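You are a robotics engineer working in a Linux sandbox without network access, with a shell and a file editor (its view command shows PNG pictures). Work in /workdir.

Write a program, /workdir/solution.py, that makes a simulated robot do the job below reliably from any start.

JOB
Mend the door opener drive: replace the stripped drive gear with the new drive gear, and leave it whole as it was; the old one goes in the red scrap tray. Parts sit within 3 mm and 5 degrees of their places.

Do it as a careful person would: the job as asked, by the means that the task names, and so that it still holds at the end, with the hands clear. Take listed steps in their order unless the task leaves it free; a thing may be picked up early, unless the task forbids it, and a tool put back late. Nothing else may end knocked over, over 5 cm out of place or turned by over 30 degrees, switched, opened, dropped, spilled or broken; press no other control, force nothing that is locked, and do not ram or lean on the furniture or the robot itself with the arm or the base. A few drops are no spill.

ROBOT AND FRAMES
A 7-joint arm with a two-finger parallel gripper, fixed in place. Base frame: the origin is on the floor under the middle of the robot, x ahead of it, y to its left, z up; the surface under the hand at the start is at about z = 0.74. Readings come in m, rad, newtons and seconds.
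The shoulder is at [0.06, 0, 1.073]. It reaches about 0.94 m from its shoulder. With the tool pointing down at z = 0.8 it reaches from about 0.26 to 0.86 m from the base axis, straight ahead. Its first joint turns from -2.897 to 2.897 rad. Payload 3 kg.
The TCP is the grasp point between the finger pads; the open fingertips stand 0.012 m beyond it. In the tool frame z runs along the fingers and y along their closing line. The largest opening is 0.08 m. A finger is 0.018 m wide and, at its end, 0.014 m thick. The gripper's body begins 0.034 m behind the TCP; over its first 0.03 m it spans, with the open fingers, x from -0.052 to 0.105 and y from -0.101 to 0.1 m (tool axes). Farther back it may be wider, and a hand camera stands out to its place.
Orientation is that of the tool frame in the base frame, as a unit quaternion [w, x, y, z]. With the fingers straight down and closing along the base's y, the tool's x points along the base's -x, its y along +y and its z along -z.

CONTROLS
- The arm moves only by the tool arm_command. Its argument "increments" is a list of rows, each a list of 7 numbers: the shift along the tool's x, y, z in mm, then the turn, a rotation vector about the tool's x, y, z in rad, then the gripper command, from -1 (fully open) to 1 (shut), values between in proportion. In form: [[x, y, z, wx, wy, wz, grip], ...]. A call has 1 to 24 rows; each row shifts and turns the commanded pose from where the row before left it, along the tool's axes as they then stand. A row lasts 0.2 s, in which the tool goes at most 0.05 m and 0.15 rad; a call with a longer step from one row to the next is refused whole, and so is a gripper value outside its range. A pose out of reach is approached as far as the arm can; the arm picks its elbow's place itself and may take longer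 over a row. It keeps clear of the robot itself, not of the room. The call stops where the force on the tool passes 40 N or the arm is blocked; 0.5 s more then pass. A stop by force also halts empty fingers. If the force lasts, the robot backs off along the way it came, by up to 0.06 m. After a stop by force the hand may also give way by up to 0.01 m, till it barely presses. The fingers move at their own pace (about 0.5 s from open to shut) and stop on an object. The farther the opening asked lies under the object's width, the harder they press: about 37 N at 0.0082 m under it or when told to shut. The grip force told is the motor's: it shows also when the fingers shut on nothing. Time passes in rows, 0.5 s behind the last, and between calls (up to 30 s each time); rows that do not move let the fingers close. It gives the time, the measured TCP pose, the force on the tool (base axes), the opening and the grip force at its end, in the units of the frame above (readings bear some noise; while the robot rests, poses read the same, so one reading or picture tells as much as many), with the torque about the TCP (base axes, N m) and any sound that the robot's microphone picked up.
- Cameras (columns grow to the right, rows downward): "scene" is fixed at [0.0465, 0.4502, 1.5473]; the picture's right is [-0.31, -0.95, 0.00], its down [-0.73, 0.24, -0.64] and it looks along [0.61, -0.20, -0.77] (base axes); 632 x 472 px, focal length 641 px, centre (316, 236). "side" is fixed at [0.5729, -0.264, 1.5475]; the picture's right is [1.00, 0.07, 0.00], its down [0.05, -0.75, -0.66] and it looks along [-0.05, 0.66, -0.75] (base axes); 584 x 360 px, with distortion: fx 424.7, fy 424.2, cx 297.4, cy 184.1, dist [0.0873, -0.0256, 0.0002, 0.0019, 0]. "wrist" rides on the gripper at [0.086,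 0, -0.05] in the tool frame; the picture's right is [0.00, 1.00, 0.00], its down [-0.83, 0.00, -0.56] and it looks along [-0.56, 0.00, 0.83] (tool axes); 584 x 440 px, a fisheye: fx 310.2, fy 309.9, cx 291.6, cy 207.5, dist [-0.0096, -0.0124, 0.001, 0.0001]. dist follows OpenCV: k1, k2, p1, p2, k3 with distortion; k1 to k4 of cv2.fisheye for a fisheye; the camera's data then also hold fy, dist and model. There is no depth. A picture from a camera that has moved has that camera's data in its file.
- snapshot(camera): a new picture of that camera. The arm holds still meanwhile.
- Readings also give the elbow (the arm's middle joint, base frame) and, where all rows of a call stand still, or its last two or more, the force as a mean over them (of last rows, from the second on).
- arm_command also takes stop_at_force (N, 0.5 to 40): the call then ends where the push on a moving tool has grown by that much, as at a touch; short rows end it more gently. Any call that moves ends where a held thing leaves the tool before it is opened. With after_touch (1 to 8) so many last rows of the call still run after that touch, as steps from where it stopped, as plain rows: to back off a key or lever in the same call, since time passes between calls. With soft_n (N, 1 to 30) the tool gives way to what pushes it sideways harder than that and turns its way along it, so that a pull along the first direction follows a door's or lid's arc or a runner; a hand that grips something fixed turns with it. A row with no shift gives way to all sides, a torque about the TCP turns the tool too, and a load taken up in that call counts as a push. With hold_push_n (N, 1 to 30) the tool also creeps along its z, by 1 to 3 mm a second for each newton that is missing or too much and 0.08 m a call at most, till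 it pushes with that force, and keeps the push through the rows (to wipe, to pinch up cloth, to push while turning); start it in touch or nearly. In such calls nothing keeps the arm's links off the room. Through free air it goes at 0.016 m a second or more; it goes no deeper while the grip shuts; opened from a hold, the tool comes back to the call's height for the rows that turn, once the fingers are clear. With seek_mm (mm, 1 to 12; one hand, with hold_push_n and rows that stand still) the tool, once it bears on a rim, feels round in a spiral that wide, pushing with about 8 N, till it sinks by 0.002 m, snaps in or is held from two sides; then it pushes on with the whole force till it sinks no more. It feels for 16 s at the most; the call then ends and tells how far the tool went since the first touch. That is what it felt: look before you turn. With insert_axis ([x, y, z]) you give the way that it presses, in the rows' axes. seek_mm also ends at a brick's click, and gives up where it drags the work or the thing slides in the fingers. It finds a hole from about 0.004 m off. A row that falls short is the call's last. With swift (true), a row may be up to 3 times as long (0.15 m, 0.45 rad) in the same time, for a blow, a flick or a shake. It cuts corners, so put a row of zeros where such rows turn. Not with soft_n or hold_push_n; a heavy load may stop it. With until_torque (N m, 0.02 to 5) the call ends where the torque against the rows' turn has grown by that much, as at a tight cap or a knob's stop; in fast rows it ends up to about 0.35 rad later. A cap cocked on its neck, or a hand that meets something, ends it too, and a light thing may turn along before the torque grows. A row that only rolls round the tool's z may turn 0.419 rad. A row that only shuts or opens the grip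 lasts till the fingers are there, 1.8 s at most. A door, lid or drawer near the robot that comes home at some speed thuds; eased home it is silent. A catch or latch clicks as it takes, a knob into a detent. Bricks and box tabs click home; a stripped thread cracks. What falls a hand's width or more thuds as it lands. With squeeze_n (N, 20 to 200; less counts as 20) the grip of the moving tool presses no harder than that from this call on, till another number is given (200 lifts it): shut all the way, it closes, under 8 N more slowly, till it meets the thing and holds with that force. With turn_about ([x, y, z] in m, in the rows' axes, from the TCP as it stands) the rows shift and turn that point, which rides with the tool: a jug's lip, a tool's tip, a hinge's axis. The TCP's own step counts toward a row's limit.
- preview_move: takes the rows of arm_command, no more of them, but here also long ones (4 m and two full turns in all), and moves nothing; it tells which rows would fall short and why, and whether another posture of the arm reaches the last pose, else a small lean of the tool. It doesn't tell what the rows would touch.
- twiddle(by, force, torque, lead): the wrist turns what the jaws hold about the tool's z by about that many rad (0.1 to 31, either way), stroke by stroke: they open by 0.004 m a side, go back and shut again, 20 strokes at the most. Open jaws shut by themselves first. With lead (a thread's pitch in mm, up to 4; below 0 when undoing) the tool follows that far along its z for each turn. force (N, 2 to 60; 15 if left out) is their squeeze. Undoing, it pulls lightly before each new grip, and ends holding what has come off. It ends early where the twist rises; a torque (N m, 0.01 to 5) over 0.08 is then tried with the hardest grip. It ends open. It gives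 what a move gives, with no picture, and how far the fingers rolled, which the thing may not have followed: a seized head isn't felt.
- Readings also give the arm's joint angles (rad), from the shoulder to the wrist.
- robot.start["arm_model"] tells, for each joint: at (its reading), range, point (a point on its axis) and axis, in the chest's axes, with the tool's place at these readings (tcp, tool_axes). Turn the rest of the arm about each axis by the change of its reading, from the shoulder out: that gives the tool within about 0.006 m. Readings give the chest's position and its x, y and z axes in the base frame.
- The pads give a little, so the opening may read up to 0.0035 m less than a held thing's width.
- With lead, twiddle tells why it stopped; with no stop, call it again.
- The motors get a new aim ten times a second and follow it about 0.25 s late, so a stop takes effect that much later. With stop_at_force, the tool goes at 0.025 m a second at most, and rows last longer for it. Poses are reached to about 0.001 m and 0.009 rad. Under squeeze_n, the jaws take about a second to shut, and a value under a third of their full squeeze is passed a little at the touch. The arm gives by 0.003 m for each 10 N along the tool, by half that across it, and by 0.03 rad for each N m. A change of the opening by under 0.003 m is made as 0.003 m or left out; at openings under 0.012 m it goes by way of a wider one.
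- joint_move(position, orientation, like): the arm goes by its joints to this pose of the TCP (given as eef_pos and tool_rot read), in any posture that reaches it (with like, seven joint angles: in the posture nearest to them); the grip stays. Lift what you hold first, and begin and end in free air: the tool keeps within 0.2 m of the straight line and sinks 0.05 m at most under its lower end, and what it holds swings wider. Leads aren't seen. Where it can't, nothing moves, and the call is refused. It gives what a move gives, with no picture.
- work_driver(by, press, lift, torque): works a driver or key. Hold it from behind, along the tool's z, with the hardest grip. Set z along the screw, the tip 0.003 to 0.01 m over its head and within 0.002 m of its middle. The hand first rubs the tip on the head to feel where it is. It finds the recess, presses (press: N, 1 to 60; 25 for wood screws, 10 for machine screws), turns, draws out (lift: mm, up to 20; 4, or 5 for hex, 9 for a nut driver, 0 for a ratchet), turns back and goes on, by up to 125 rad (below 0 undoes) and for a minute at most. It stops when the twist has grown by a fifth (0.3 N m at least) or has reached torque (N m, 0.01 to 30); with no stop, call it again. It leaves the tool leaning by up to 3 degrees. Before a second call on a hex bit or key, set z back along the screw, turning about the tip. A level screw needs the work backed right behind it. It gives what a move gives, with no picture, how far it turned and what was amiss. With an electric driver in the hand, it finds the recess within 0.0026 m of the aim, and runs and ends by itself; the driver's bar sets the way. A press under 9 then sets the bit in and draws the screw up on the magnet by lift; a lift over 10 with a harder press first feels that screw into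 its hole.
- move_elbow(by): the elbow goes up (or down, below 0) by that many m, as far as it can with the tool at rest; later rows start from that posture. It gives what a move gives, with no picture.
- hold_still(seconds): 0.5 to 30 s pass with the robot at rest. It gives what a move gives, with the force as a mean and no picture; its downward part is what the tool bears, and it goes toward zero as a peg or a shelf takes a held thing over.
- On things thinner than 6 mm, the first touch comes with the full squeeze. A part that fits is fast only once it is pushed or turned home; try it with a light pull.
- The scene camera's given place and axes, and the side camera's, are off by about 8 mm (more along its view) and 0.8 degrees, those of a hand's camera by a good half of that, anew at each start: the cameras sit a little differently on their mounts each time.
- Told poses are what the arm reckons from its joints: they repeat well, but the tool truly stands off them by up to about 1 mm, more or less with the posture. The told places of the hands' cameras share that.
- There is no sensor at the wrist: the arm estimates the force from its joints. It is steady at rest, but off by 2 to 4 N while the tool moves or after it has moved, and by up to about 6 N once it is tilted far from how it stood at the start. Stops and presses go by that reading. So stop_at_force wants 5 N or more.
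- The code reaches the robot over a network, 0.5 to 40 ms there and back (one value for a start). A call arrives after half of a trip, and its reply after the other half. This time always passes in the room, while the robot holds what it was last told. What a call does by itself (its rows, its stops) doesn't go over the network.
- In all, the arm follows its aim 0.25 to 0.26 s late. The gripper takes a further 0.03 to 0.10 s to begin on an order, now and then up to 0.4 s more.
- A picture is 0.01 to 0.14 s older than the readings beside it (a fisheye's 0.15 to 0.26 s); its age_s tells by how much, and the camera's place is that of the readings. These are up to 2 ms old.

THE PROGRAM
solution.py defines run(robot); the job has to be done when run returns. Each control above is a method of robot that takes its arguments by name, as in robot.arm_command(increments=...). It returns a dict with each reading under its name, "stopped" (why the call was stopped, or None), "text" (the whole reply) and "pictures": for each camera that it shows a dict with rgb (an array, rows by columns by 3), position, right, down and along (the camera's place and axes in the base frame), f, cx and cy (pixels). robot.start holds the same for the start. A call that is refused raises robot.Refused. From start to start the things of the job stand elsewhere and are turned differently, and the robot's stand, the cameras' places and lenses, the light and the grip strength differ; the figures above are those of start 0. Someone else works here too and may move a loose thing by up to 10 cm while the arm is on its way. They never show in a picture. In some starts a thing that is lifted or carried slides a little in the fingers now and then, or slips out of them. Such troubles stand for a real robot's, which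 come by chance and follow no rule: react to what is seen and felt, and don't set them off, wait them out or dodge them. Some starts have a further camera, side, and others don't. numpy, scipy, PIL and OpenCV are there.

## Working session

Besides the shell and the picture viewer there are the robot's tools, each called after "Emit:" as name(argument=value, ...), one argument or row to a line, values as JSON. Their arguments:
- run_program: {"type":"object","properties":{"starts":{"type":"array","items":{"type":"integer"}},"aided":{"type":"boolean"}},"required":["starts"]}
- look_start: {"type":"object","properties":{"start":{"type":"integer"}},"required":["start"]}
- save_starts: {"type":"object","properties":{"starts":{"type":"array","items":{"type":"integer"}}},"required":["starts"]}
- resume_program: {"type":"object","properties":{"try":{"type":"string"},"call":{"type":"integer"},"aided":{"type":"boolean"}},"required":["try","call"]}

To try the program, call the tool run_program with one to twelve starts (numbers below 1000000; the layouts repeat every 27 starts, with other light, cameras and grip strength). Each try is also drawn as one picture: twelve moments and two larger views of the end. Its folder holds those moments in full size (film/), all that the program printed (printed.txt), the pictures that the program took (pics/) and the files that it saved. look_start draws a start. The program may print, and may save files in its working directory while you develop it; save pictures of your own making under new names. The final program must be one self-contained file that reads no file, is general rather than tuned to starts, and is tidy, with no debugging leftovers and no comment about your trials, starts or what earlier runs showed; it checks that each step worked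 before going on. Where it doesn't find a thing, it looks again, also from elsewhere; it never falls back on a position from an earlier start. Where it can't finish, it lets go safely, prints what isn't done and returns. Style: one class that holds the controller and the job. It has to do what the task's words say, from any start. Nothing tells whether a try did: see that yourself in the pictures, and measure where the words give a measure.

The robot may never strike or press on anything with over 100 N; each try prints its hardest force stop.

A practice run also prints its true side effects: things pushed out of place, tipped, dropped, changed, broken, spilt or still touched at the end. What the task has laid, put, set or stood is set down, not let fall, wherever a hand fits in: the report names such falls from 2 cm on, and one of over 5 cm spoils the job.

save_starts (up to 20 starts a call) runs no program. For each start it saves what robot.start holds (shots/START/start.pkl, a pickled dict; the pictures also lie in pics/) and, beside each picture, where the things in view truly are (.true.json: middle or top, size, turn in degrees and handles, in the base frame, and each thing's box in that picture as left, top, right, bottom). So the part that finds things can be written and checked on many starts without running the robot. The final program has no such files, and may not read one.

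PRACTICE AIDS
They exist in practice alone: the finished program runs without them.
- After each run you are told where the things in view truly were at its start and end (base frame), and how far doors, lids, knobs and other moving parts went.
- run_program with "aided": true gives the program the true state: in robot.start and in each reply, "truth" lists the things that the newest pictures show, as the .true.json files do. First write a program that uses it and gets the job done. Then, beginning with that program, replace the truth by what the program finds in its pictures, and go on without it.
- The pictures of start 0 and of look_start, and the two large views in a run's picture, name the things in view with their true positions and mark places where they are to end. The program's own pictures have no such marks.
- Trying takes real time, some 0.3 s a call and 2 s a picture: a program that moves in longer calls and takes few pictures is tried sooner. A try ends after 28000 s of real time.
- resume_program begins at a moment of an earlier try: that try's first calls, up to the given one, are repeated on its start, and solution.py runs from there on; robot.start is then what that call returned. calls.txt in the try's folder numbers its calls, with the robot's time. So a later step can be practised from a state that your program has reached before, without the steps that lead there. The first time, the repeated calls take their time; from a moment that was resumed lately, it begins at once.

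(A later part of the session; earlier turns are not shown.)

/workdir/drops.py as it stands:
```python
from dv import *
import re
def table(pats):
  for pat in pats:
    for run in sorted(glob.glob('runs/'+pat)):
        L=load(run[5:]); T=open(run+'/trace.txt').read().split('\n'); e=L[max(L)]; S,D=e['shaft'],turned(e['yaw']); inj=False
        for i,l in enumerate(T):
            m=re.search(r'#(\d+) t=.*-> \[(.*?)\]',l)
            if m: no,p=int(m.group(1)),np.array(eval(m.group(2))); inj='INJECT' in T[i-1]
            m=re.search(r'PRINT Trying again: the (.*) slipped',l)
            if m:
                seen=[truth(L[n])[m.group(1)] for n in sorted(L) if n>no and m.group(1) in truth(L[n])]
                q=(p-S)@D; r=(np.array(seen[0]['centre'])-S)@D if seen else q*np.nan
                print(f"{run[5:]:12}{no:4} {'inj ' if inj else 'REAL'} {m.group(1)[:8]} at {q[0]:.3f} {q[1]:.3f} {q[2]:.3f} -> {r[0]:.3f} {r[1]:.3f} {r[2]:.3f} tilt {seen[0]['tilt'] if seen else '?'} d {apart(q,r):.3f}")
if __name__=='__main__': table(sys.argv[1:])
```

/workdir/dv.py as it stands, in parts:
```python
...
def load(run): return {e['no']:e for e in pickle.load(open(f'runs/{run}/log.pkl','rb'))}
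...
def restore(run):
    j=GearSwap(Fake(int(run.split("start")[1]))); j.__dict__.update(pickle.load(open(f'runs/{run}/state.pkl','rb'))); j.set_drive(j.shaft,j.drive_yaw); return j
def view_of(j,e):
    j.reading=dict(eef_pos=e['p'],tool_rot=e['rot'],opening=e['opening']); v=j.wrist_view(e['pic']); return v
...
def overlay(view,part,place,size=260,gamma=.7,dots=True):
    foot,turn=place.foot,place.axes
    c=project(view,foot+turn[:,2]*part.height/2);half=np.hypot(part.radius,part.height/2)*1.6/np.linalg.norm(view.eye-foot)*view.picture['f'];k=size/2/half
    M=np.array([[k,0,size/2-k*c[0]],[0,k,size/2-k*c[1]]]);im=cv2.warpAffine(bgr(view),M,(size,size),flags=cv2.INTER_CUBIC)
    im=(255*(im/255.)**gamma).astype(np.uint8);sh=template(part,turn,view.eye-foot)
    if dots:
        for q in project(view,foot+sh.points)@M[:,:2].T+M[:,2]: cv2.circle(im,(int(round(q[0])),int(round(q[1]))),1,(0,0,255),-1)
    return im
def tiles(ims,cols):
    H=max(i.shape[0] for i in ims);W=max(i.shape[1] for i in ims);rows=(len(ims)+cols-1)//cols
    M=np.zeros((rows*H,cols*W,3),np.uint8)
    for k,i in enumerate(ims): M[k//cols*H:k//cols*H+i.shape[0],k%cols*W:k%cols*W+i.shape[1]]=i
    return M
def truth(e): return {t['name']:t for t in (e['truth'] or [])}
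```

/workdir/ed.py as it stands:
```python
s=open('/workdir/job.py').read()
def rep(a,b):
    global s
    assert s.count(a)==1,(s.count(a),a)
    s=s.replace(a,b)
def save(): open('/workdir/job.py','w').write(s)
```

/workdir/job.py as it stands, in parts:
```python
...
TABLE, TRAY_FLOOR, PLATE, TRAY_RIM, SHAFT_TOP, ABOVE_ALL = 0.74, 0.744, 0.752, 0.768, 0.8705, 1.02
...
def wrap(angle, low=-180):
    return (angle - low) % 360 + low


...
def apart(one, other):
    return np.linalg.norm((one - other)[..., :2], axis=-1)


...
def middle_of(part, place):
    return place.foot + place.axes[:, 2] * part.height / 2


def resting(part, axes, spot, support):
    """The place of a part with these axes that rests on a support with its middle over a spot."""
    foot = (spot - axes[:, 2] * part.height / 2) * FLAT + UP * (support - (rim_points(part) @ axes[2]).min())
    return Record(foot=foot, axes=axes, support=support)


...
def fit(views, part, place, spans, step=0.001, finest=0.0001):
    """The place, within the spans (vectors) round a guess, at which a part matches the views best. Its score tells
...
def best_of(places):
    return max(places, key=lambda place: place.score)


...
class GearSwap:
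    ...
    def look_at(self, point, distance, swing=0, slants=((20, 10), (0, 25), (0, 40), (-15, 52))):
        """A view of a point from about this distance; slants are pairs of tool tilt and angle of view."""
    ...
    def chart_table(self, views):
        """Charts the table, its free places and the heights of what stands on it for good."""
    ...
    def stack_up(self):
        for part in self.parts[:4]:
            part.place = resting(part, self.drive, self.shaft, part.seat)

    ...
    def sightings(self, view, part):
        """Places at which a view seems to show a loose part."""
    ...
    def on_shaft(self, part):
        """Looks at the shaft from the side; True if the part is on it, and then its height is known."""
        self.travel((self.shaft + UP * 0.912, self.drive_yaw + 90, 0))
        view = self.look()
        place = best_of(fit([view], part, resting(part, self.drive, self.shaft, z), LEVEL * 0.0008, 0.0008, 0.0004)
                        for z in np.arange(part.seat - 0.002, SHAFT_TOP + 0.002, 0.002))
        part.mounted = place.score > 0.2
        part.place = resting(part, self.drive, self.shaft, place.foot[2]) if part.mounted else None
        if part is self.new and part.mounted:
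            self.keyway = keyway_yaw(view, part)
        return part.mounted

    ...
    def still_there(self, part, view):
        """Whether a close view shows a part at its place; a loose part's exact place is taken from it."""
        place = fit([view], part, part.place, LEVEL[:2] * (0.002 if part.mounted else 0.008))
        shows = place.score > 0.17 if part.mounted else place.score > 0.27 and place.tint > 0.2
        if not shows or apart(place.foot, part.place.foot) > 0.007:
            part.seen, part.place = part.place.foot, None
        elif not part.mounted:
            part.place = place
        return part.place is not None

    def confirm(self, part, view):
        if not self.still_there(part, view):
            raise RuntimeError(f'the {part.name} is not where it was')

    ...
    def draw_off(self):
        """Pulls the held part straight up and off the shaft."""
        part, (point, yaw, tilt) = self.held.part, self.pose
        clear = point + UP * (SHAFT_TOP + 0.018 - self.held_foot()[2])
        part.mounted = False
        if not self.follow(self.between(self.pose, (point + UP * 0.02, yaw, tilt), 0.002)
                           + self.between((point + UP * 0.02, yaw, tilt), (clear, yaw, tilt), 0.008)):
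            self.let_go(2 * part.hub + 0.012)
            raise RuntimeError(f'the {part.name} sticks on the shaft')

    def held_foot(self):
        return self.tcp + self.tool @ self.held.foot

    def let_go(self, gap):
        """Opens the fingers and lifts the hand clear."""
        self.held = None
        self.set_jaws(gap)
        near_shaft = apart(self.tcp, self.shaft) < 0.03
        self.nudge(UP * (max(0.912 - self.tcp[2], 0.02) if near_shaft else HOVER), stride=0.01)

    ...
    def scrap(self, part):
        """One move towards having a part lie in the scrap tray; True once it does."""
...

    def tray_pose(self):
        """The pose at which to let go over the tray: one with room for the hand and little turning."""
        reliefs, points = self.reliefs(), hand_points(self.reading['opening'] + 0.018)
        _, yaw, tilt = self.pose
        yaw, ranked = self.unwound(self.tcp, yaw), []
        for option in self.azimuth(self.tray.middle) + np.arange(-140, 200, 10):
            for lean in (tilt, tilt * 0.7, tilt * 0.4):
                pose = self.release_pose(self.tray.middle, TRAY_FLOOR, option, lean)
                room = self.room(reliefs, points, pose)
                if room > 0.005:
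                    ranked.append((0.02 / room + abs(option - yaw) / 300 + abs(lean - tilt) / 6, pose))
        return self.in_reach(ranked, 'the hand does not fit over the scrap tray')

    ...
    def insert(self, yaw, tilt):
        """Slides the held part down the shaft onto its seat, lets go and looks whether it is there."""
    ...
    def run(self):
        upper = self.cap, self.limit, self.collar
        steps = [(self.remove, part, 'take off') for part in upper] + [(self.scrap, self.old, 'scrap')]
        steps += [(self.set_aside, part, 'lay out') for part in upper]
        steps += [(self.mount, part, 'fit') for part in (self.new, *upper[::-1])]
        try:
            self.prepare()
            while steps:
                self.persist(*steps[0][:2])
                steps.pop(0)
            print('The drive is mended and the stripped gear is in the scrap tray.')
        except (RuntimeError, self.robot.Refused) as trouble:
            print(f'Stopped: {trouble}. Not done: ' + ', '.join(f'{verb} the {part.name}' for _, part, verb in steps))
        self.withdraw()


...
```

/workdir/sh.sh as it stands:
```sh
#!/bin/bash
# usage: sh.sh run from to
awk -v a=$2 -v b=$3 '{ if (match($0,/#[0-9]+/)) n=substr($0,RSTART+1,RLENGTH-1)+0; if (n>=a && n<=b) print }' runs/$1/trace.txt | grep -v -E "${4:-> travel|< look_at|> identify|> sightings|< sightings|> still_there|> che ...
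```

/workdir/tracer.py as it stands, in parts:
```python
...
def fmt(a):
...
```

```bash
cd /workdir && cat > o34.py <<'EOF'
from dv import *
ims=[]
for run in ('025_start47','025_start60','026_start51'):
    j=restore(run); j.held=None; L=load(run); ns=sorted(L)
    a=[n for n in ns if L[n]['tag'].endswith('find_drive/look_at')][:2][-1:]+[n for n in ns if L[n]['tag'].endswith('survey/look_at')][:3]
    views=[view_of(j,L[n]) for n in a]; j.new.place=None; j.chart_table(views); j.stack_up()
    c=[truth(L[n])['new drive gear']['centre'] for n in a if 'new drive gear' in truth(L[n])][-1]
    P=sorted([(p,v) for v in views for p in j.sightings(v,j.new) if apart(middle_of(j.new,p),np.array(c))>.02],key=lambda p:-p[0].score)
    for p,v in P[:2]: print(run,fmt(p),(p.foot-j.shaft)@j.drive); ims.append(overlay(v,j.new,p,200))
cv2.imwrite('v/a.png',tiles(ims,6))
EOF
python o34.py; W=170 ./sh.sh 026_start47 116 150 '> travel|> identify|snap$|< look_at|> still|> check|> look_at|choose_grip|set_aside|> let_go' | head -60
```

```text
025_start47 P([0.684  0.2803 0.7835] lean 90 brg -45 sup 0.752 sc 0.46) [0.1661 0.0017 0.7835]
025_start47 P([0.5184 0.4069 0.7835] lean 90 brg -135 sup 0.752 sc 0.33) [-0.0404 -0.0265  0.7835]
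025_start60 P([0.718  0.3126 0.7835] lean 90 brg -45 sup 0.752 sc 0.40) [ 0.167  -0.0018  0.7835]
025_start60 P([0.7467 0.3675 0.7835] lean 90 brg -45 sup 0.752 sc 0.30) [0.1486 0.0574 0.7835]
026_start51 P([0.6845 0.2771 0.7835] lean 90 brg -45 sup 0.752 sc 0.39) [ 0.1678 -0.001   0.7835]
026_start51 P([0.5295 0.3441 0.7835] lean 90 brg 45 sup 0.752 sc 0.28) [ 0.0104 -0.0622  0.7835]
> tray_in(view116, arr)
< tray_in = tray([0.7438 0.1292 0.768 ] 104 0.64)
< scrap = True
> take_stock(False)
> take_stock(False)
> take_stock(False)
> persist(mount, new drive gear)
> take_stock(False)
> mount(new drive gear)
#117 t=235 24r  -> [0.4997, 0.6306, 0.8403] F[-0.7, -0.8, 1.4] o0.0458  
#118 t=236 1r  -> [0.4999, 0.6305, 0.8405] F[-0.7, -0.8, 1.4] o0.0458  
fit P([0.4873 0.6118 0.74  ] lean 0 brg 0 sup 0.740 sc 0.66)
< still_there = True
> keyway_yaw(view119, new drive gear)
< keyway_yaw = 323
> approach(new drive gear, 593, 40, 0.044)
#120 t=242 24r  -> [0.4378, 0.5406, 0.8228] F[-1.9, -0.4, 0.2] o0.0458  
#121 t=244 9r  -> [0.485, 0.6082, 0.8237] F[-0.6, -0.6, 0.6] o0.0458  
fit P([0.4876 0.6118 0.74  ] lean 0 brg 0 sup 0.740 sc 0.88)
< still_there = True
> keyway_yaw(view122, new drive gear)
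< keyway_yaw = 320
> grasp(new drive gear, 590, 40)
#123 t=246 4r {10} -> [0.4855, 0.6089, 0.7966] F[-1.3, 0.0, 1.7] o0.0458  
#124 t=248 6r {8} -> [0.485, 0.6085, 0.7735] F[-1.7, 0.9, 0.1] o0.0458  
#125 t=249 1r  -> [0.485, 0.6086, 0.7735] F[-1.7, 0.8, 0.2] o0.0264  
#126 t=250 5r  -> [0.485, 0.6085, 0.7851] F[-1.4, -0.2, -0.6] o0.0264  
> insert(495, 40)
#127 t=256 24r  -> [0.5068, 0.4015, 0.915] F[-0.9, -0.6, -1.1] o0.0264  
#128 t=258 7r  -> [0.5625, 0.4008, 0.9261] F[-1.2, 0.3, -0.3] o0.0264  
fit P([0.5653 0.3977 0.8917] lean 0 brg 73 sup 0.000 sc 0.32)
< check_hold = True
#130 t=260 5r {7} -> [0.5625, 0.3993, 0.9073] F[-0.8, 0.3, 0.2] o0.0264  
#131 t=261 2r  -> [0.5633, 0.4004, 0.9083] F[-1.3, -0.3, -1.1] o0.0264  
#132 t=262 2r  -> [0.5628, 0.3999, 0.9079] F[-1.4, -0.2, -0.3] o0.0264  
#133 t=267 24r {7} -> [0.5632, 0.3992, 0.8364] F[-1.2, 0.0, 1.0] o0.0264  
#134 t=269 7r {7} -> [0.563, 0.3993, 0.8235] F[-1.7, 0.8, 2.5] o0.0264 STOP 7
#135 t=270 1r  -> [0.563, 0.3992, 0.8234] F[-1.1, 0.7, 1.5] o0.0403  
#136 t=272 10r  -> [0.5631, 0.3991, 0.9123] F[-1.5, 0.4, 0.9] o0.0403  
> on_shaft(new drive gear)
#137 t=277 20r  -> [0.5657, 0.3973, 0.9116] F[-0.3, -0.5, 1.2] o0.0403  
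best P([0.5653 0.3969 0.7909] lean 0 brg 0 sup 0.792 sc 0.24)
> keyway_yaw(view138, new drive gear)
< keyway_yaw = 232
< on_shaft = True
< mount = False [3.3s]
> take_stock(False)
> mount(new drive gear)
> remove(new drive gear)
> take_off(new drive gear)
> approach(new drive gear, 495, 40, 0.038)
#139 t=282 20r  -> [0.5626, 0.3999, 0.9055] F[-0.6, 1.9, 0.1] o0.0374  
fit P([0.5658 0.3973 0.7909] lean 0 brg 0 sup 0.791 sc 0.33)
< still_there = True
> grasp(new drive gear, 495, 40)
#141 t=284 3r {10} -> [0.5633, 0.3997, 0.8944] F[-0.7, 0.8, 3.0] o0.0374  
#142 t=288 16r {8} -> [0.5628, 0.4006, 0.8225] F[-2.2, 0.8, 2.5] o0.0374  
#143 t=288 1r  -> [0.562, 0.4008, 0.8224] F[-4.4, 0.2, 1.9] o0.0264  
> draw_off()
#144 t=293 21r  -> [0.5644, 0.4, 0.921] F[-1.0, 0.4, 0.3] o0.0264  
```

View /workdir/v/a.png

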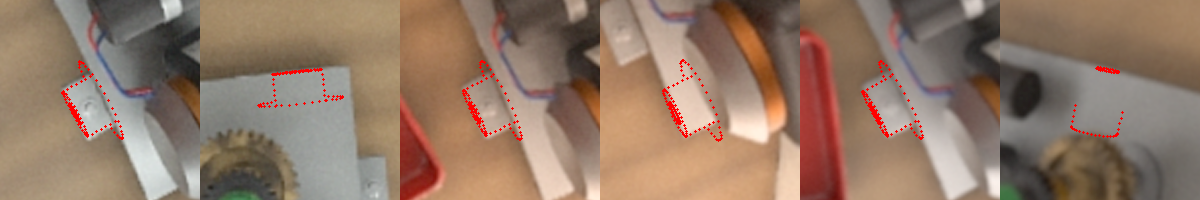

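```bash
cd /workdir && cat > o35.py <<'EOF'
from dv import *
import re
on=[];off=[]
for run in sorted(glob.glob('runs/02[5-9]*')+glob.glob('runs/03*')+glob.glob('runs/01[79]*')):
    try: L=load(run[5:])
    except Exception: continue
    T=open(run+'/trace.txt').read()
    for m in re.finditer(r'> keyway_yaw\(view(\d+).*\n\s*< keyway_yaw = (\S+)',T):
        e=L[int(m.group(1))]; t=truth(e).get('new drive gear')
        if not t: continue
        err=wrap(float(m.group(2))-t['yaw'])
        (on if e['tag'].endswith('on_shaft') else off).append((err,run[5:],int(m.group(1)),e['tag'].split('/')[-1],t['yaw']))
print('on',[(int(x[0]),int(x[4])) for x in on]); print([x for x in on if abs(x[0])>2])
for tag in ('mount','approach'):
    a=np.array([x[0] for x in off if x[3]==tag]); print(tag,len(a),a.mean().round(2),a.std().round(2),a.min(),a.max())
EOF
python o35.py
```

```text
on [(0, -136), (1, -136), (0, -134), (0, -136), (-1, -136), (2, -136), (1, -134), (-1, -135), (-1, -134), (0, -136), (0, -136), (1, -136), (1, -136), (1, -135), (1, -135), (1, -136), (1, -134), (-2, -134), (-1, -134), (1, -136), (0, -135), (0, -128), (0, -136), (-1, -135), (0, -135), (0, -135), (0, -136), (0, -136), (-1, -137)]
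[]/workdir/o35.py:15: RuntimeWarning: Mean of empty slice.
  a=np.array([x[0] for x in off if x[3]==tag]); print(tag,len(a),a.mean().round(2),a.std().round(2),a.min(),a.max())
numpy/_core/_methods.py:144: RuntimeWarning: invalid value encountered in scalar divide
  ret = ret.dtype.type(ret / rcount)
numpy/_core/_methods.py:222: RuntimeWarning: Degrees of freedom <= 0 for slice
  ret = _var(a, axis=axis, dtype=dtype, out=out, ddof=ddof,
numpy/_core/_methods.py:180: RuntimeWarning: invalid value encountered in divide
  arrmean = um.true_divide(arrmean, div, out=arrmean,
numpy/_core/_methods.py:214: RuntimeWarning: invalid value encountered in scalar divide
  ret = ret.dtype.type(ret / rcount)
Traceback (most recent call last):
  File "/workdir/o35.py", line 15, in <module>
    a=np.array([x[0] for x in off if x[3]==tag]); print(tag,len(a),a.mean().round(2),a.std().round(2),a.min(),a.max())
                                                                                                      ~~~~~^^
ValueError: zero-size array to reduction operation minimum which has no identity
```

Emit:
run_program(
  starts=[48,75,77,80,54,66,45,38,39,40,41,42],
  aided=true,
)

```text
start 48: the program ran to its end; ended at 366 s after 182 calls; force stops 0; side effects: none; picture: runs/027_start48/film.png
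truly, at the start (base frame, m): new drive gear middle [0.44, 0.736, 0.756], turned 87.0 degrees; shaft collar middle [0.46, 0.431, 0.831], turned -45.0 degrees; limit gear middle [0.46, 0.431, 0.849], turned -45.0 degrees; retainer cap middle [0.46, 0.431, 0.869], turned -45.0 degrees; stripped drive gear middle [0.46, 0.431, 0.806], turned -135.0 degrees; red scrap tray top [0.68, 0.175, 0.744], turned -36.0 degrees; scrap tray middle [0.68, 0.175, 0.754], turned -36.0 degrees
truly, at the end (base frame, m): new drive gear middle [0.459, 0.431, 0.806], turned -135.0 degrees; shaft collar middle [0.46, 0.432, 0.831], turned -45.0 degrees; limit gear middle [0.46, 0.431, 0.849], turned -45.0 degrees; retainer cap middle [0.46, 0.431, 0.869], turned -45.0 degrees; stripped drive gear middle [0.675, 0.18, 0.76], turned -134.0 degrees; red scrap tray top [0.68, 0.175, 0.744], turned -36.0 degrees; leaflet middle [0.731, 0.598, 0.873], turned -40.0 degrees; scrap tray middle [0.68, 0.175, 0.754], turned -36.0 degrees
The drive is mended and the stripped gear is in the scrap tr

start 75: the program ran to its end; ended at 430 s after 211 calls; force stops 0; side effects: none; picture: runs/027_start75/film.png
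truly, at the start (base frame, m): new drive gear middle [0.44, 0.736, 0.756], turned 87.0 degrees; shaft collar middle [0.46, 0.431, 0.831], turned -45.0 degrees; limit gear middle [0.46, 0.431, 0.849], turned -45.0 degrees; retainer cap middle [0.46, 0.431, 0.869], turned -45.0 degrees; stripped drive gear middle [0.46, 0.431, 0.806], turned -135.0 degrees; red scrap tray top [0.68, 0.175, 0.744], turned -36.0 degrees
truly, at the end (base frame, m): new drive gear middle [0.46, 0.432, 0.806], turned -134.0 degrees; shaft collar middle [0.46, 0.432, 0.831], turned -45.0 degrees; limit gear middle [0.46, 0.432, 0.849], turned -45.0 degrees; retainer cap middle [0.46, 0.431, 0.869], turned -49.0 degrees; stripped drive gear middle [0.676, 0.177, 0.76], turned -134.0 degrees; red scrap tray top [0.68, 0.175, 0.744], turned -36.0 degrees; leaflet middle [0.731, 0.598, 0.873], turned -40.0 degrees; scrap tray middle [0.68, 0.175, 0.754], turned -36.0 degrees
The drive is mended and the stripped gear is in the scrap tr

start 77: the program ran to its end; ended at 541 s after 260 calls; force stops 0; side effects: none; picture: runs/027_start77/film.png
truly, at the start (base frame, m): new drive gear middle [0.529, 0.568, 0.756], turned -130.0 degrees; shaft collar middle [0.495, 0.396, 0.831], turned -45.0 degrees; limit gear middle [0.495, 0.396, 0.849], turned -45.0 degrees; retainer cap middle [0.495, 0.396, 0.869], turned -45.0 degrees; stripped drive gear middle [0.495, 0.396, 0.806], turned -135.0 degrees; red scrap tray top [0.733, 0.219, 0.744], turned -10.0 degrees
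truly, at the end (base frame, m): new drive gear middle [0.495, 0.395, 0.806], turned -134.0 degrees; shaft collar middle [0.496, 0.396, 0.831], turned -45.0 degrees; limit gear middle [0.495, 0.396, 0.849], turned 61.0 degrees; retainer cap middle [0.495, 0.396, 0.869], turned -44.0 degrees; stripped drive gear middle [0.732, 0.216, 0.76], turned 92.0 degrees; red scrap tray top [0.733, 0.219, 0.744], turned -10.0 degrees; scrap tray middle [0.733, 0.219, 0.754], turned -10.0 degrees; leaflet middle [0.808, 0.569, 0.873], turned -47.0 degrees
The drive is mended and the stripped gear is in the scrap tr

start 80: the program ran to its end; ended at 517 s after 250 calls; force stops 0; side effects: none; picture: runs/027_start80/film.png
truly, at the start (base frame, m): new drive gear middle [0.461, 0.667, 0.756], turned -120.0 degrees; shaft collar middle [0.495, 0.396, 0.831], turned -45.0 degrees; limit gear middle [0.495, 0.396, 0.849], turned -45.0 degrees; retainer cap middle [0.495, 0.396, 0.869], turned -45.0 degrees; stripped drive gear middle [0.495, 0.396, 0.806], turned -135.0 degrees; red scrap tray top [0.718, 0.153, 0.744], turned -30.0 degrees
truly, at the end (base frame, m): new drive gear middle [0.495, 0.396, 0.806], turned -134.0 degrees; shaft collar middle [0.495, 0.396, 0.831], turned -44.0 degrees; limit gear middle [0.495, 0.396, 0.849], turned -45.0 degrees; retainer cap middle [0.495, 0.396, 0.869], turned -45.0 degrees; stripped drive gear middle [0.718, 0.153, 0.76], turned -127.0 degrees; red scrap tray top [0.718, 0.153, 0.744], turned -30.0 degrees; leaflet middle [0.772, 0.487, 0.873], turned -28.0 degrees; scrap tray middle [0.718, 0.153, 0.754], turned -30.0 degrees
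The drive is mended and the stripped gear is in the scrap tr

start 54: the program ran to its end; ended at 361 s after 186 calls; force stops 0; side effects: none; picture: runs/027_start54/film.png
truly, at the start (base frame, m): new drive gear middle [0.52, 0.56, 0.756], turned 30.0 degrees; shaft collar middle [0.495, 0.325, 0.831], turned -45.0 degrees; limit gear middle [0.495, 0.325, 0.849], turned -45.0 degrees; retainer cap middle [0.495, 0.325, 0.869], turned -45.0 degrees; stripped drive gear middle [0.495, 0.325, 0.806], turned -135.0 degrees; red scrap tray top [0.688, 0.13, 0.744], turned -54.0 degrees
truly, at the end (base frame, m): new drive gear middle [0.495, 0.326, 0.806], turned -135.0 degrees; shaft collar middle [0.495, 0.326, 0.831], turned -45.0 degrees; limit gear middle [0.495, 0.325, 0.849], turned -45.0 degrees; retainer cap middle [0.495, 0.325, 0.869], turned -46.0 degrees; stripped drive gear middle [0.69, 0.13, 0.76], turned 122.0 degrees; red scrap tray top [0.688, 0.13, 0.744], turned -54.0 degrees; scrap tray middle [0.688, 0.13, 0.754], turned -54.0 degrees; leaflet middle [0.827, 0.455, 0.873], turned -52.0 degrees
The drive is mended and the stripped gear is in the scrap tr

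start 66: the program ran to its end; ended at 337 s after 168 calls; force stops 0; side effects: none; picture: runs/027_start66/film.png
truly, at the start (base frame, m): new drive gear middle [0.465, 0.692, 0.756], turned -105.0 degrees; shaft collar middle [0.495, 0.467, 0.831], turned -45.0 degrees; limit gear middle [0.495, 0.467, 0.849], turned -45.0 degrees; retainer cap middle [0.495, 0.467, 0.869], turned -45.0 degrees; stripped drive gear middle [0.495, 0.467, 0.806], turned -135.0 degrees; red scrap tray top [0.645, 0.222, 0.744], turned -47.0 degrees
truly, at the end (base frame, m): new drive gear middle [0.495, 0.467, 0.806], turned -135.0 degrees; shaft collar middle [0.495, 0.467, 0.831], turned -45.0 degrees; limit gear middle [0.495, 0.467, 0.849], turned -45.0 degrees; retainer cap middle [0.495, 0.467, 0.869], turned -46.0 degrees; stripped drive gear middle [0.637, 0.224, 0.76], turned 111.0 degrees; red scrap tray top [0.645, 0.222, 0.744], turned -47.0 degrees; leaflet middle [0.77, 0.593, 0.873], turned -38.0 degrees; scrap tray middle [0.645, 0.222, 0.754], turned -47.0 degrees
The drive is mended and the stripped gear is in the scrap tr

start 45: the program ran to its end; ended at 333 s after 171 calls; force stops 0; side effects: none; picture: runs/027_start45/film.png
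truly, at the start (base frame, m): new drive gear middle [0.492, 0.18, 0.756], turned -177.0 degrees; shaft collar middle [0.58, -0.02, 0.831], turned -90.0 degrees; limit gear middle [0.58, -0.02, 0.849], turned -90.0 degrees; retainer cap middle [0.58, -0.02, 0.869], turned -90.0 degrees; stripped drive gear middle [0.58, -0.02, 0.806], turned 180.0 degrees; red scrap tray top [0.524, -0.347, 0.744], turned -120.0 degrees
truly, at the end (base frame, m): new drive gear middle [0.58, -0.02, 0.806], turned -179.0 degrees; shaft collar middle [0.58, -0.02, 0.831], turned -90.0 degrees; limit gear middle [0.58, -0.02, 0.849], turned -90.0 degrees; retainer cap middle [0.58, -0.02, 0.869], turned -90.0 degrees; stripped drive gear middle [0.523, -0.346, 0.76], turned -177.0 degrees; red scrap tray top [0.524, -0.347, 0.744], turned -120.0 degrees; leaflet middle [0.858, -0.024, 0.873], turned -110.0 degrees; scrap tray middle [0.524, -0.347, 0.754], turned -120.0 degrees
The drive is mended and the stripped gear is in the scrap tr

start 38: the program ran to its end; ended at 356 s after 177 calls; force stops 0; side effects: none; picture: runs/027_start38/film.png
truly, at the start (base frame, m): new drive gear middle [0.483, 0.327, 0.756], turned -19.0 degrees; shaft collar middle [0.566, 0.396, 0.831], turned -45.0 degrees; limit gear middle [0.566, 0.396, 0.849], turned -45.0 degrees; retainer cap middle [0.566, 0.396, 0.869], turned -45.0 degrees; stripped drive gear middle [0.566, 0.396, 0.806], turned -135.0 degrees; red scrap tray top [0.674, 0.144, 0.744], turned -46.0 degrees
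truly, at the end (base frame, m): new drive gear middle [0.566, 0.396, 0.806], turned -135.0 degrees; shaft collar middle [0.566, 0.396, 0.831], turned -45.0 degrees; limit gear middle [0.565, 0.396, 0.849], turned -45.0 degrees; retainer cap middle [0.566, 0.396, 0.869], turned -45.0 degrees; stripped drive gear middle [0.672, 0.148, 0.76], turned 94.0 degrees; red scrap tray top [0.674, 0.144, 0.744], turned -46.0 degrees; leaflet middle [0.756, 0.596, 0.873], turned -31.0 degrees; scrap tray middle [0.674, 0.144, 0.754], turned -46.0 degrees
The drive is mended and the stripped gear is in the scrap tr

start 39: the program ran to its end; ended at 416 s after 210 calls; force stops 0; side effects: none; picture: runs/027_start39/film.png
truly, at the start (base frame, m): new drive gear middle [0.465, 0.692, 0.756], turned -105.0 degrees; shaft collar middle [0.495, 0.467, 0.831], turned -45.0 degrees; limit gear middle [0.495, 0.467, 0.849], turned -45.0 degrees; retainer cap middle [0.495, 0.467, 0.869], turned -45.0 degrees; stripped drive gear middle [0.495, 0.467, 0.806], turned -135.0 degrees; red scrap tray top [0.645, 0.222, 0.744], turned -47.0 degrees
truly, at the end (base frame, m): new drive gear middle [0.495, 0.467, 0.806], turned -135.0 degrees; shaft collar middle [0.496, 0.467, 0.831], turned -45.0 degrees; limit gear middle [0.496, 0.467, 0.849], turned -45.0 degrees; retainer cap middle [0.495, 0.467, 0.869], turned 59.0 degrees; stripped drive gear middle [0.644, 0.224, 0.76], turned 113.0 degrees; red scrap tray top [0.645, 0.222, 0.744], turned -47.0 degrees; leaflet middle [0.77, 0.593, 0.873], turned -38.0 degrees; scrap tray middle [0.645, 0.222, 0.754], turned -47.0 degrees
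The drive is mended and the stripped gear is in the scrap tr

start 40: the program ran to its end; ended at 415 s after 200 calls; force stops 0; side effects: none; picture: runs/027_start40/film.png
truly, at the start (base frame, m): new drive gear middle [0.504, 0.584, 0.756], turned 2.0 degrees; shaft collar middle [0.601, 0.431, 0.831], turned -45.0 degrees; limit gear middle [0.601, 0.431, 0.849], turned -45.0 degrees; retainer cap middle [0.601, 0.431, 0.869], turned -45.0 degrees; stripped drive gear middle [0.601, 0.431, 0.806], turned -135.0 degrees; red scrap tray top [0.793, 0.147, 0.744], turned -72.0 degrees
truly, at the end (base frame, m): new drive gear middle [0.601, 0.431, 0.806], turned -135.0 degrees; shaft collar middle [0.601, 0.432, 0.831], turned -45.0 degrees; limit gear middle [0.602, 0.431, 0.849], turned -45.0 degrees; retainer cap middle [0.601, 0.431, 0.869], turned -44.0 degrees; stripped drive gear middle [0.789, 0.152, 0.76], turned -139.0 degrees; red scrap tray top [0.793, 0.147, 0.744], turned -72.0 degrees; leaflet middle [0.749, 0.601, 0.873], turned -51.0 degrees; scrap tray middle [0.793, 0.147, 0.754], turned -72.0 degrees
The drive is mended and the stripped gear is in the scrap tr

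start 41: the program ran to its end; ended at 331 s after 164 calls; force stops 0; side effects: none; picture: runs/027_start41/film.png
truly, at the start (base frame, m): new drive gear middle [0.424, 0.465, 0.756], turned -154.0 degrees; shaft collar middle [0.566, 0.396, 0.831], turned -45.0 degrees; limit gear middle [0.566, 0.396, 0.849], turned -45.0 degrees; retainer cap middle [0.566, 0.396, 0.869], turned -45.0 degrees; stripped drive gear middle [0.566, 0.396, 0.806], turned -135.0 degrees; red scrap tray top [0.801, 0.242, 0.744], turned -42.0 degrees
truly, at the end (base frame, m): new drive gear middle [0.566, 0.396, 0.806], turned -135.0 degrees; shaft collar middle [0.566, 0.396, 0.831], turned -44.0 degrees; limit gear middle [0.566, 0.396, 0.849], turned -45.0 degrees; retainer cap middle [0.566, 0.396, 0.869], turned -45.0 degrees; stripped drive gear middle [0.8, 0.244, 0.76], turned 18.0 degrees; red scrap tray top [0.801, 0.242, 0.744], turned -42.0 degrees; leaflet middle [0.765, 0.608, 0.873], turned -31.0 degrees; scrap tray middle [0.801, 0.242, 0.754], turned -42.0 degrees
The drive is mended and the stripped gear is in the scrap tr

start 42: the program ran to its end; ended at 357 s after 175 calls; force stops 0; side effects: none; picture: runs/027_start42/film.png
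truly, at the start (base frame, m): new drive gear middle [0.34, 0.609, 0.756], turned -29.0 degrees; shaft collar middle [0.53, 0.502, 0.831], turned -45.0 degrees; limit gear middle [0.53, 0.502, 0.849], turned -45.0 degrees; retainer cap middle [0.53, 0.502, 0.869], turned -45.0 degrees; stripped drive gear middle [0.53, 0.502, 0.806], turned -135.0 degrees; red scrap tray top [0.764, 0.3, 0.744], turned -52.0 degrees
truly, at the end (base frame, m): new drive gear middle [0.531, 0.502, 0.806], turned -135.0 degrees; shaft collar middle [0.531, 0.502, 0.831], turned -45.0 degrees; limit gear middle [0.53, 0.502, 0.849], turned -45.0 degrees; retainer cap middle [0.53, 0.502, 0.869], turned -45.0 degrees; stripped drive gear middle [0.76, 0.301, 0.76], turned -66.0 degrees; red scrap tray top [0.764, 0.3, 0.744], turned -52.0 degrees; leaflet middle [0.79, 0.619, 0.873], turned -30.0 degrees; scrap tray middle [0.764, 0.3, 0.754], turned -52.0 degrees
The drive is mended and the stripped gear is in the scrap tr
```

```bash
cd /workdir && cp job.py job_027.py; python tr.py '027*' | cut -c1-500; python drops.py '027*' '026*'
```

```text
027_start38  0.75) 
  mount:new@89 restage 
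  mount:retainer@155 [176: DONE] cpu 30
027_start39  0.71) 
  scrap:stripped@71 [77: old slipped] find find insp+@89(0.478 0.610 L0 740 0.84) 
  mount:retainer@169 [179: cap slipped] find insp+@186(0.230 0.594 L0 740 0.89) [209: DONE] cpu 37
027_start40  0.65) 
  mount:new@87 RETAKE 
  mount:retainer@176 [199: DONE] cpu 31
027_start41  0.66) 
  mount:retainer@142 [163: DONE] cpu 28
027_start42  0.59) 
  mount:new@88 restage 
  mount:retainer@152 [174: DONE] cpu 29
027_start45  0.67) 
  mount:retainer@151 [170: DONE] cpu 27
027_start48  0.53) 
  mount:new@92 restage 
  mount:retainer@160 [181: DONE] cpu 30
027_start54  0.72) 
  mount:new@93 restage 
  mount:retainer@166 [185: DONE] cpu 30
027_start66  0.61) 
  mount:retainer@146 [167: DONE] cpu 27
027_start75  0.50) 
  mount:new@87 restage [112: new slipped] find insp+@119(0.347 0.678 L0 740 0.61) 
  mount:retainer@177 [179: cap is not where it was.] find insp+@186(0.396 0.619 L0 740 0.99) [210: DONE] cpu 40
027_start77  0.63) 
  scrap:stripped@70 [78: old slipped] find insp+@85(0.578 0.177 L0 740 0.52) 
  mount:limit@149 [156: limit slipped] find insp+@163(0.424 0.525 L0 740 0.69) [172: limit slipped] find insp+@179(0.360 0.499 L118 740 0.50) stand_up make_room insp+@200(0.457 0.557 L90 740 0.55) [200: hand did not fit round the limit.] stand_up insp+@220(0.460 0.590 L0 740 0.68) 
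  mount:retainer@239 [259: DONE] cpu 54
027_start80  0.70) 
  mount:new@90 RETAKE [128: new is not where it was.] find insp+@135(0.555 0.666 L0 740 0.65) restage restage 
  mount:retainer@228 [249: DONE] cpu 46
027_start39   77 REAL stripped at -0.003 0.000 0.913 -> -0.001 -0.000 0.806 tilt 0 d 0.003
027_start39  179 REAL retainer at -0.070 -0.023 0.855 -> -0.277 -0.098 0.748 tilt 0 d 0.220
027_start75  112 REAL new driv at -0.251 0.076 0.812 -> -0.255 0.094 0.756 tilt 0 d 0.018
027_start77   78 REAL stripped at 0.232 -0.070 0.835 -> 0.213 -0.095 0.756 tilt 0 d 0.032
027_start77  156 REAL limit ge at -0.144 0.048 0.819 -> -0.142 0.041 0.750 tilt 0 d 0.008
027_start77  172 REAL limit ge at -0.071 -0.024 0.855 -> -0.178 -0.026 0.754 tilt 116 d 0.107
026_start47   83 REAL stripped at 0.161 -0.107 0.853 -> 0.139 -0.106 0.756 tilt 0 d 0.023
026_start50   63 REAL shaft co at -0.000 -0.000 0.905 -> 0.000 0.001 0.831 tilt 0 d 0.001
026_start84  115 REAL new driv at -0.195 -0.046 0.811 -> -0.188 -0.040 0.756 tilt 0 d 0.009
```

```bash
cd /workdir && cat > o35.py <<'EOF'
from dv import *
import re
for run in sorted(glob.glob('runs/02[5-9]*')+glob.glob('runs/03*')):
    try: L=load(run[5:])
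    except Exception: continue
    T=open(run+'/trace.txt').read(); K={int(m.group(1)):float(m.group(2)) for m in re.finditer(r'> keyway_yaw\(view(\d+).*\n\s*< keyway_yaw = (\S+)',T)}
    s=''; prev=None
    for n in sorted(L):
        e=L[n]; t=truth(e).get('new drive gear')
        if t and n in K and not e['tag'].endswith('on_shaft'): prev=(int(wrap(K[n]-t['yaw'])),n); hist=prev
        if t and e['tag'].endswith('insert') and t['centre'][2]>.88: s+=f" | read err {prev[0]:2} held {wrap(t['yaw']-e['yaw']+90):4.0f} tilt {t['tilt']}"
        if t and n in K and e['tag'].endswith('on_shaft'): s+=f" seated {wrap(t['yaw']-e['yaw']+90):.0f} @{n}"
    print(run[5:],s)
EOF
python o35.py
```

```text
025_start32  | read err  0 held    0 tilt 3 seated 0 @106
025_start47  | read err -1 held    1 tilt 0 seated 0 @110
025_start60  | read err  1 held   -1 tilt 1 seated -1 @135
025_start68  | read err -1 held    1 tilt 1 seated 1 @105
025_start74  | read err -1 held    1 tilt 0 seated 1 @109
025_start79  | read err  0 held    1 tilt 0 seated 1 @110
025_start84  | read err  1 held    0 tilt 0 seated -1 @120
025_start92  | read err  0 held    0 tilt 0 seated 0 @134
026_start47  | read err -2 held    2 tilt 0 seated 7 @138 | read err  1 held    0 tilt 1 seated -1 @170
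026_start48 
026_start49  | read err  0 held    0 tilt 1 seated 0 @116
026_start50  | read err  0 held    1 tilt 0 seated -0 @133
026_start51  | read err  0 held   -0 tilt 0 seated -0 @123
026_start52  | read err  1 held   -1 tilt 0 seated -1 @122
026_start53  | read err  1 held   -1 tilt 0 seated -1 @111
026_start84  | read err  1 held   -1 tilt 0 seated -2 @147
027_start38  | read err  0 held    1 tilt 0 seated 0 @123
027_start39  | read err -1 held    0 tilt 1 seated 0 @135
027_start40  | read err  0 held   -1 tilt 0 seated 0 @112 | read err  0 held    0 tilt 0 seated 0 @146
027_start41  | read err  0 held    0 tilt 0 seated 0 @106
027_start42  | read err  0 held   -0 tilt 0 seated -0 @123
027_start45  | read err  0 held    1 tilt 0 seated 1 @111
027_start48  | read err  0 held   -0 tilt 1 seated -0 @130
027_start54  | read err  0 held    0 tilt 1 seated 0 @131
027_start66  | read err -1 held    0 tilt 0 seated 0 @107
027_start75  | read err -1 held    1 tilt 0 seated 1 @144
027_start77  | read err  0 held    1 tilt 0 seated 1 @134
027_start80  | read err  0 held    1 tilt 1 seated 0 @111 | read err -1 held    1 tilt 0 seated 1 @197
```

```bash
cd /workdir && for r in 027_start40 027_start80; do W=150 ./sh.sh $r 100 113 '> travel|> identify|snap$|< look_at|> still|> check|> look_at|choose_grip|set_aside|> let_go|take_stock' | grep -A14 "> insert"; done; grep -h "^ *best" runs/02[567]*/trace.txt | awk '{print}' | sed -E 's/.*P\(\[ *\S+ +\S+ +(\S+) *\].*sc (\S+)\)/\1 \2/' | sort -n | awk '{printf "%s:%s ",$1,$2}'
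```

```text
> insert(495, 40)
#102 t=222 24r  -> [0.4539, 0.416, 0.9213] F[-2.9, 0.8, -2.6] o0.0265  
#103 t=224 11r  -> [0.4934, 0.3987, 0.9225] F[-2.3, 1.6, -2.1] o0.0265  
fit P([0.496  0.3958 0.891 ] lean 1 brg -0 sup 0.000 sc 0.39)
< check_hold = True
#105 t=226 4r {7} -> [0.4927, 0.3979, 0.9076] F[-2.1, 0.9, -3.0] o0.0265  
#106 t=231 24r {7} -> [0.4932, 0.3981, 0.8366] F[-2.7, 0.7, -1.7] o0.0265  
#107 t=233 7r {7} -> [0.4933, 0.3981, 0.823] F[-3.1, 0.8, -1.0] o0.0265 STOP 7
#108 t=234 1r  -> [0.4933, 0.398, 0.8229] F[-2.5, 0.7, -1.9] o0.0403  
#109 t=236 10r  -> [0.4936, 0.3983, 0.9114] F[-2.0, -0.1, -2.9] o0.0403  
> on_shaft(new drive gear)
#110 t=241 20r  -> [0.4955, 0.3956, 0.9126] F[-0.3, -0.1, 0.1] o0.0403  
best P([0.4948 0.3937 0.7935] lean 0 brg 0 sup 0.794 sc 0.34)
> keyway_yaw(view111, new drive gear)
< keyway_yaw = 223
0.7895:0.26 0.7902:0.30 0.7902:0.34 0.7906:0.28 0.7909:0.24 0.7909:0.24 0.791:0.65 0.7914:0.28 0.7914:0.32 0.7918:0.25 0.7918:0.26 0.7918:0.31 0.7918:0.36 0.7918:0.40 0.7922:0.26 0.7922:0.27 0.7922:0.29 0.7922:0.31 0.7922:0.38 0.7923:0.33 0.7926:0.26 0.7926:0.28 0.7926:0.29 0.7926:0.31 0.7926:0.33 0.793:0.28 0.7932:0.25 0.7932:0.33 0.7932:0.35 0.7935:0.34 0.7938:0.27 0.82:0.59 0.8207:0.49 0.8208:0.43 0.8208:0.50 0.8208:0.54 0.8208:0.55 0.8208:0.55 0.8208:0.55 0.8212:0.48 0.8212:0.50 0.8212:0.52 0.8212:0.54 0.8215:0.52 0.8215:0.53 0.8215:0.58 0.8216:0.50 0.8218:0.46 0.8219:0.56 0.822:0.55 0.8221:0.53 0.8222:0.58 0.823:0.50 0.823:0.52 0.8232:0.49 0.8232:0.53 0.8252:0.51 0.8372:0.43 0.8388:0.41 0.8388:0.42 0.8388:0.46 0.8396:0.42 0.8396:0.48 0.8396:0.49 0.84:0.37 0.8401:0.45 0.8404:0.45 0.8404:0.47 0.8404:0.47 0.8405:0.35 0.8405:0.42 0.8408:0.51 0.841:0.32 0.8412:0.44 0.8416:0.34 0.8416:0.37 0.8416:0.39 0.8416:0.40 0.8419:0.39 0.8419:0.45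 0.8419:0.47 0.842:0.36 0.8588:0.90 0.86:0.88 0.86:0.93 0.8601:0.90 0.8601:0.94 0.8604:0.82 0.8604:0.83 0.8604:0.86 0.8604:0.89 0.8604:0.90 0.8604:0.92 0.8604:0.92 0.8605:0.85 0.8608:0.78 0.8608:0.81 0.8608:0.85 0.8608:0.85 0.8608:0.90 0.8608:0.92 0.8608:0.94 0.861:0.83 0.861:0.91 0.8612:0.90 0.862:0.84 0.8628:0.98 
```

```bash
cd /workdir && cat > o36.py <<'EOF'
from dv import *
from multiprocessing import Pool
def work(run):
    j=restore(run); j.held=None; L=load(run); out=[]
    if not hasattr(j,'gains') : return out
    for n in sorted(L):
        e=L[n]
        if not e['truth'] or not (e['tag'].endswith('on_shaft') or e['tag'].endswith('take_off/approach')): continue
        v=view_of(j,e); T=truth(e)
        on=[p for p in j.parts if p.name in T and apart(np.array(T[p.name]['centre']),j.shaft)<.004]
        top=max(on,key=lambda p:T[p.name]['centre'][2]) if on else None
        if e['tag'].endswith('approach'):
            if top: 
                p=fit([v],top,resting(top,j.drive,j.shaft,top.seat),LEVEL[:2]*.002); out.append(('appr',top.name,top.name,p.score,p.tint,run,n))
            continue
        for part in j.parts:
            if part is not top and top is not None and part.seat<=top.seat: continue
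            p=best_of(fit([v],part,resting(part,j.drive,j.shaft,z),LEVEL*.0008,.0008,.0004) for z in np.arange(part.seat-.002,SHAFT_TOP+.002,.002))
            out.append(('shaft',part.name,top.name if top else 'bare',p.score,p.tint,run,n))
    return out
if __name__=='__main__':
    runs=[r[5:] for pat in ('025*','026*','027*','019_start27','019_start36','019_start28') for r in sorted(glob.glob('runs/'+pat))]
    with Pool(2) as p: R=sum(p.map(work,runs),[])
    for key in sorted({x[:3] for x in R}):
        a=np.array([x[3:5] for x in R if x[:3]==key]); print(f"{key[0]:5} model {key[1][:8]:8} top {key[2][:8]:8} n={len(a):2} score {a[:,0].min():.2f}..{a[:,0].max():.2f} tint {a[:,1].min():.2f}..{a[:,1].max():.2f}",'<<<' if key[1]==key[2] else '')
EOF
time OMP_NUM_THREADS=1 python o36.py
```

```text
appr  model limit ge top limit ge n=31 score 0.32..0.47 tint 0.65..0.87 <<<
appr  model new driv top new driv n= 3 score 0.28..0.33 tint 0.97..0.99 <<<
appr  model retainer top retainer n=30 score 0.79..0.98 tint 0.95..0.99 <<<
appr  model shaft co top shaft co n=31 score 0.49..0.67 tint 0.56..0.79 <<<
appr  model stripped top stripped n=31 score 0.49..0.63 tint 0.71..0.88 <<<
shaft model limit ge top bare     n= 1 score -0.00..-0.00 tint 0.15..0.15 
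shaft model limit ge top limit ge n=28 score 0.32..0.51 tint 0.65..0.84 <<<
shaft model limit ge top new driv n=32 score -0.02..0.09 tint 0.04..0.16 
shaft model limit ge top shaft co n=29 score -0.03..0.08 tint 0.04..0.20 
shaft model limit ge top stripped n= 1 score 0.00..0.00 tint 0.09..0.09 
shaft model new driv top bare     n= 1 score -0.08..-0.08 tint 0.73..0.73 
shaft model new driv top new driv n=32 score 0.24..0.40 tint 0.93..1.00 <<<
shaft model retainer top bare     n= 1 score -0.18..-0.18 tint 0.00..0.00 
shaft model retainer top limit ge n=28 score -0.16..0.00 tint 0.00..0.00 
shaft model retainer top new driv n=32 score -0.18..-0.06 tint 0.00..0.00 
shaft model retainer top retainer n=25 score 0.78..0.98 tint 0.95..0.99 <<<
shaft model retainer top shaft co n=29 score -0.21..-0.06 tint 0.00..0.00 
shaft model retainer top stripped n= 1 score -0.11..-0.11 tint 0.00..0.00 
shaft model shaft co top bare     n= 1 score -0.08..-0.08 tint 0.00..0.00 
shaft model shaft co top new driv n=32 score -0.08..0.07 tint 0.00..0.00 
shaft model shaft co top shaft co n=29 score 0.43..0.59 tint 0.50..0.62 <<<
shaft model shaft co top stripped n= 1 score -0.06..-0.06 tint 0.00..0.00 
shaft model stripped top bare     n= 1 score -0.05..-0.05 tint 0.06..0.06 
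shaft model stripped top stripped n= 1 score 0.65..0.65 tint 0.91..0.91 <<<
real	0m43.694s
user	1m21.754s
sys	0m1.497s
```

```bash
cd /workdir && python - <<'EOF'
from ed import *
rep("part.mounted = place.score > 0.2","part.mounted = place.score > 0.15")
rep("shows = place.score > 0.17 if","shows = place.score > 0.15 if")
rep("""        self.let_go(2 * part.hub + 0.012)
        part.seen = self.shaft
        self.on_shaft(part)
""","""        felt, part.seen = self.held_foot()[2], self.shaft
        self.let_go(2 * part.hub + 0.012)
        if self.on_shaft(part) and 0 < part.place.foot[2] - felt < 0.006:
            part.place.foot[2] = felt
""")
rep('''    def tray_pose(self):''','''    def check_scrap(self, part):
        """Looks once more whether a part lies in the scrap tray, and takes it back there if not."""
        self.confirm(part, self.look_at(middle_of(part, part.place), 0.16))
        return self.scrap(part)

    def tray_pose(self):''')
rep("""        steps += [(self.mount, part, 'fit') for part in (self.new, *upper[::-1])]
""","""        steps += [(self.mount, part, 'fit') for part in (self.new, *upper[::-1])]
        steps += [(self.check_scrap, self.old, 'check on')]
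""")
save()
EOF
cat > solution.py <<'EOF'
import sys
sys.path.insert(0, '/workdir')
import tracer
def run(robot): tracer.run(robot,drop=0.3,most=3)
EOF
```

```text
(no output)
```

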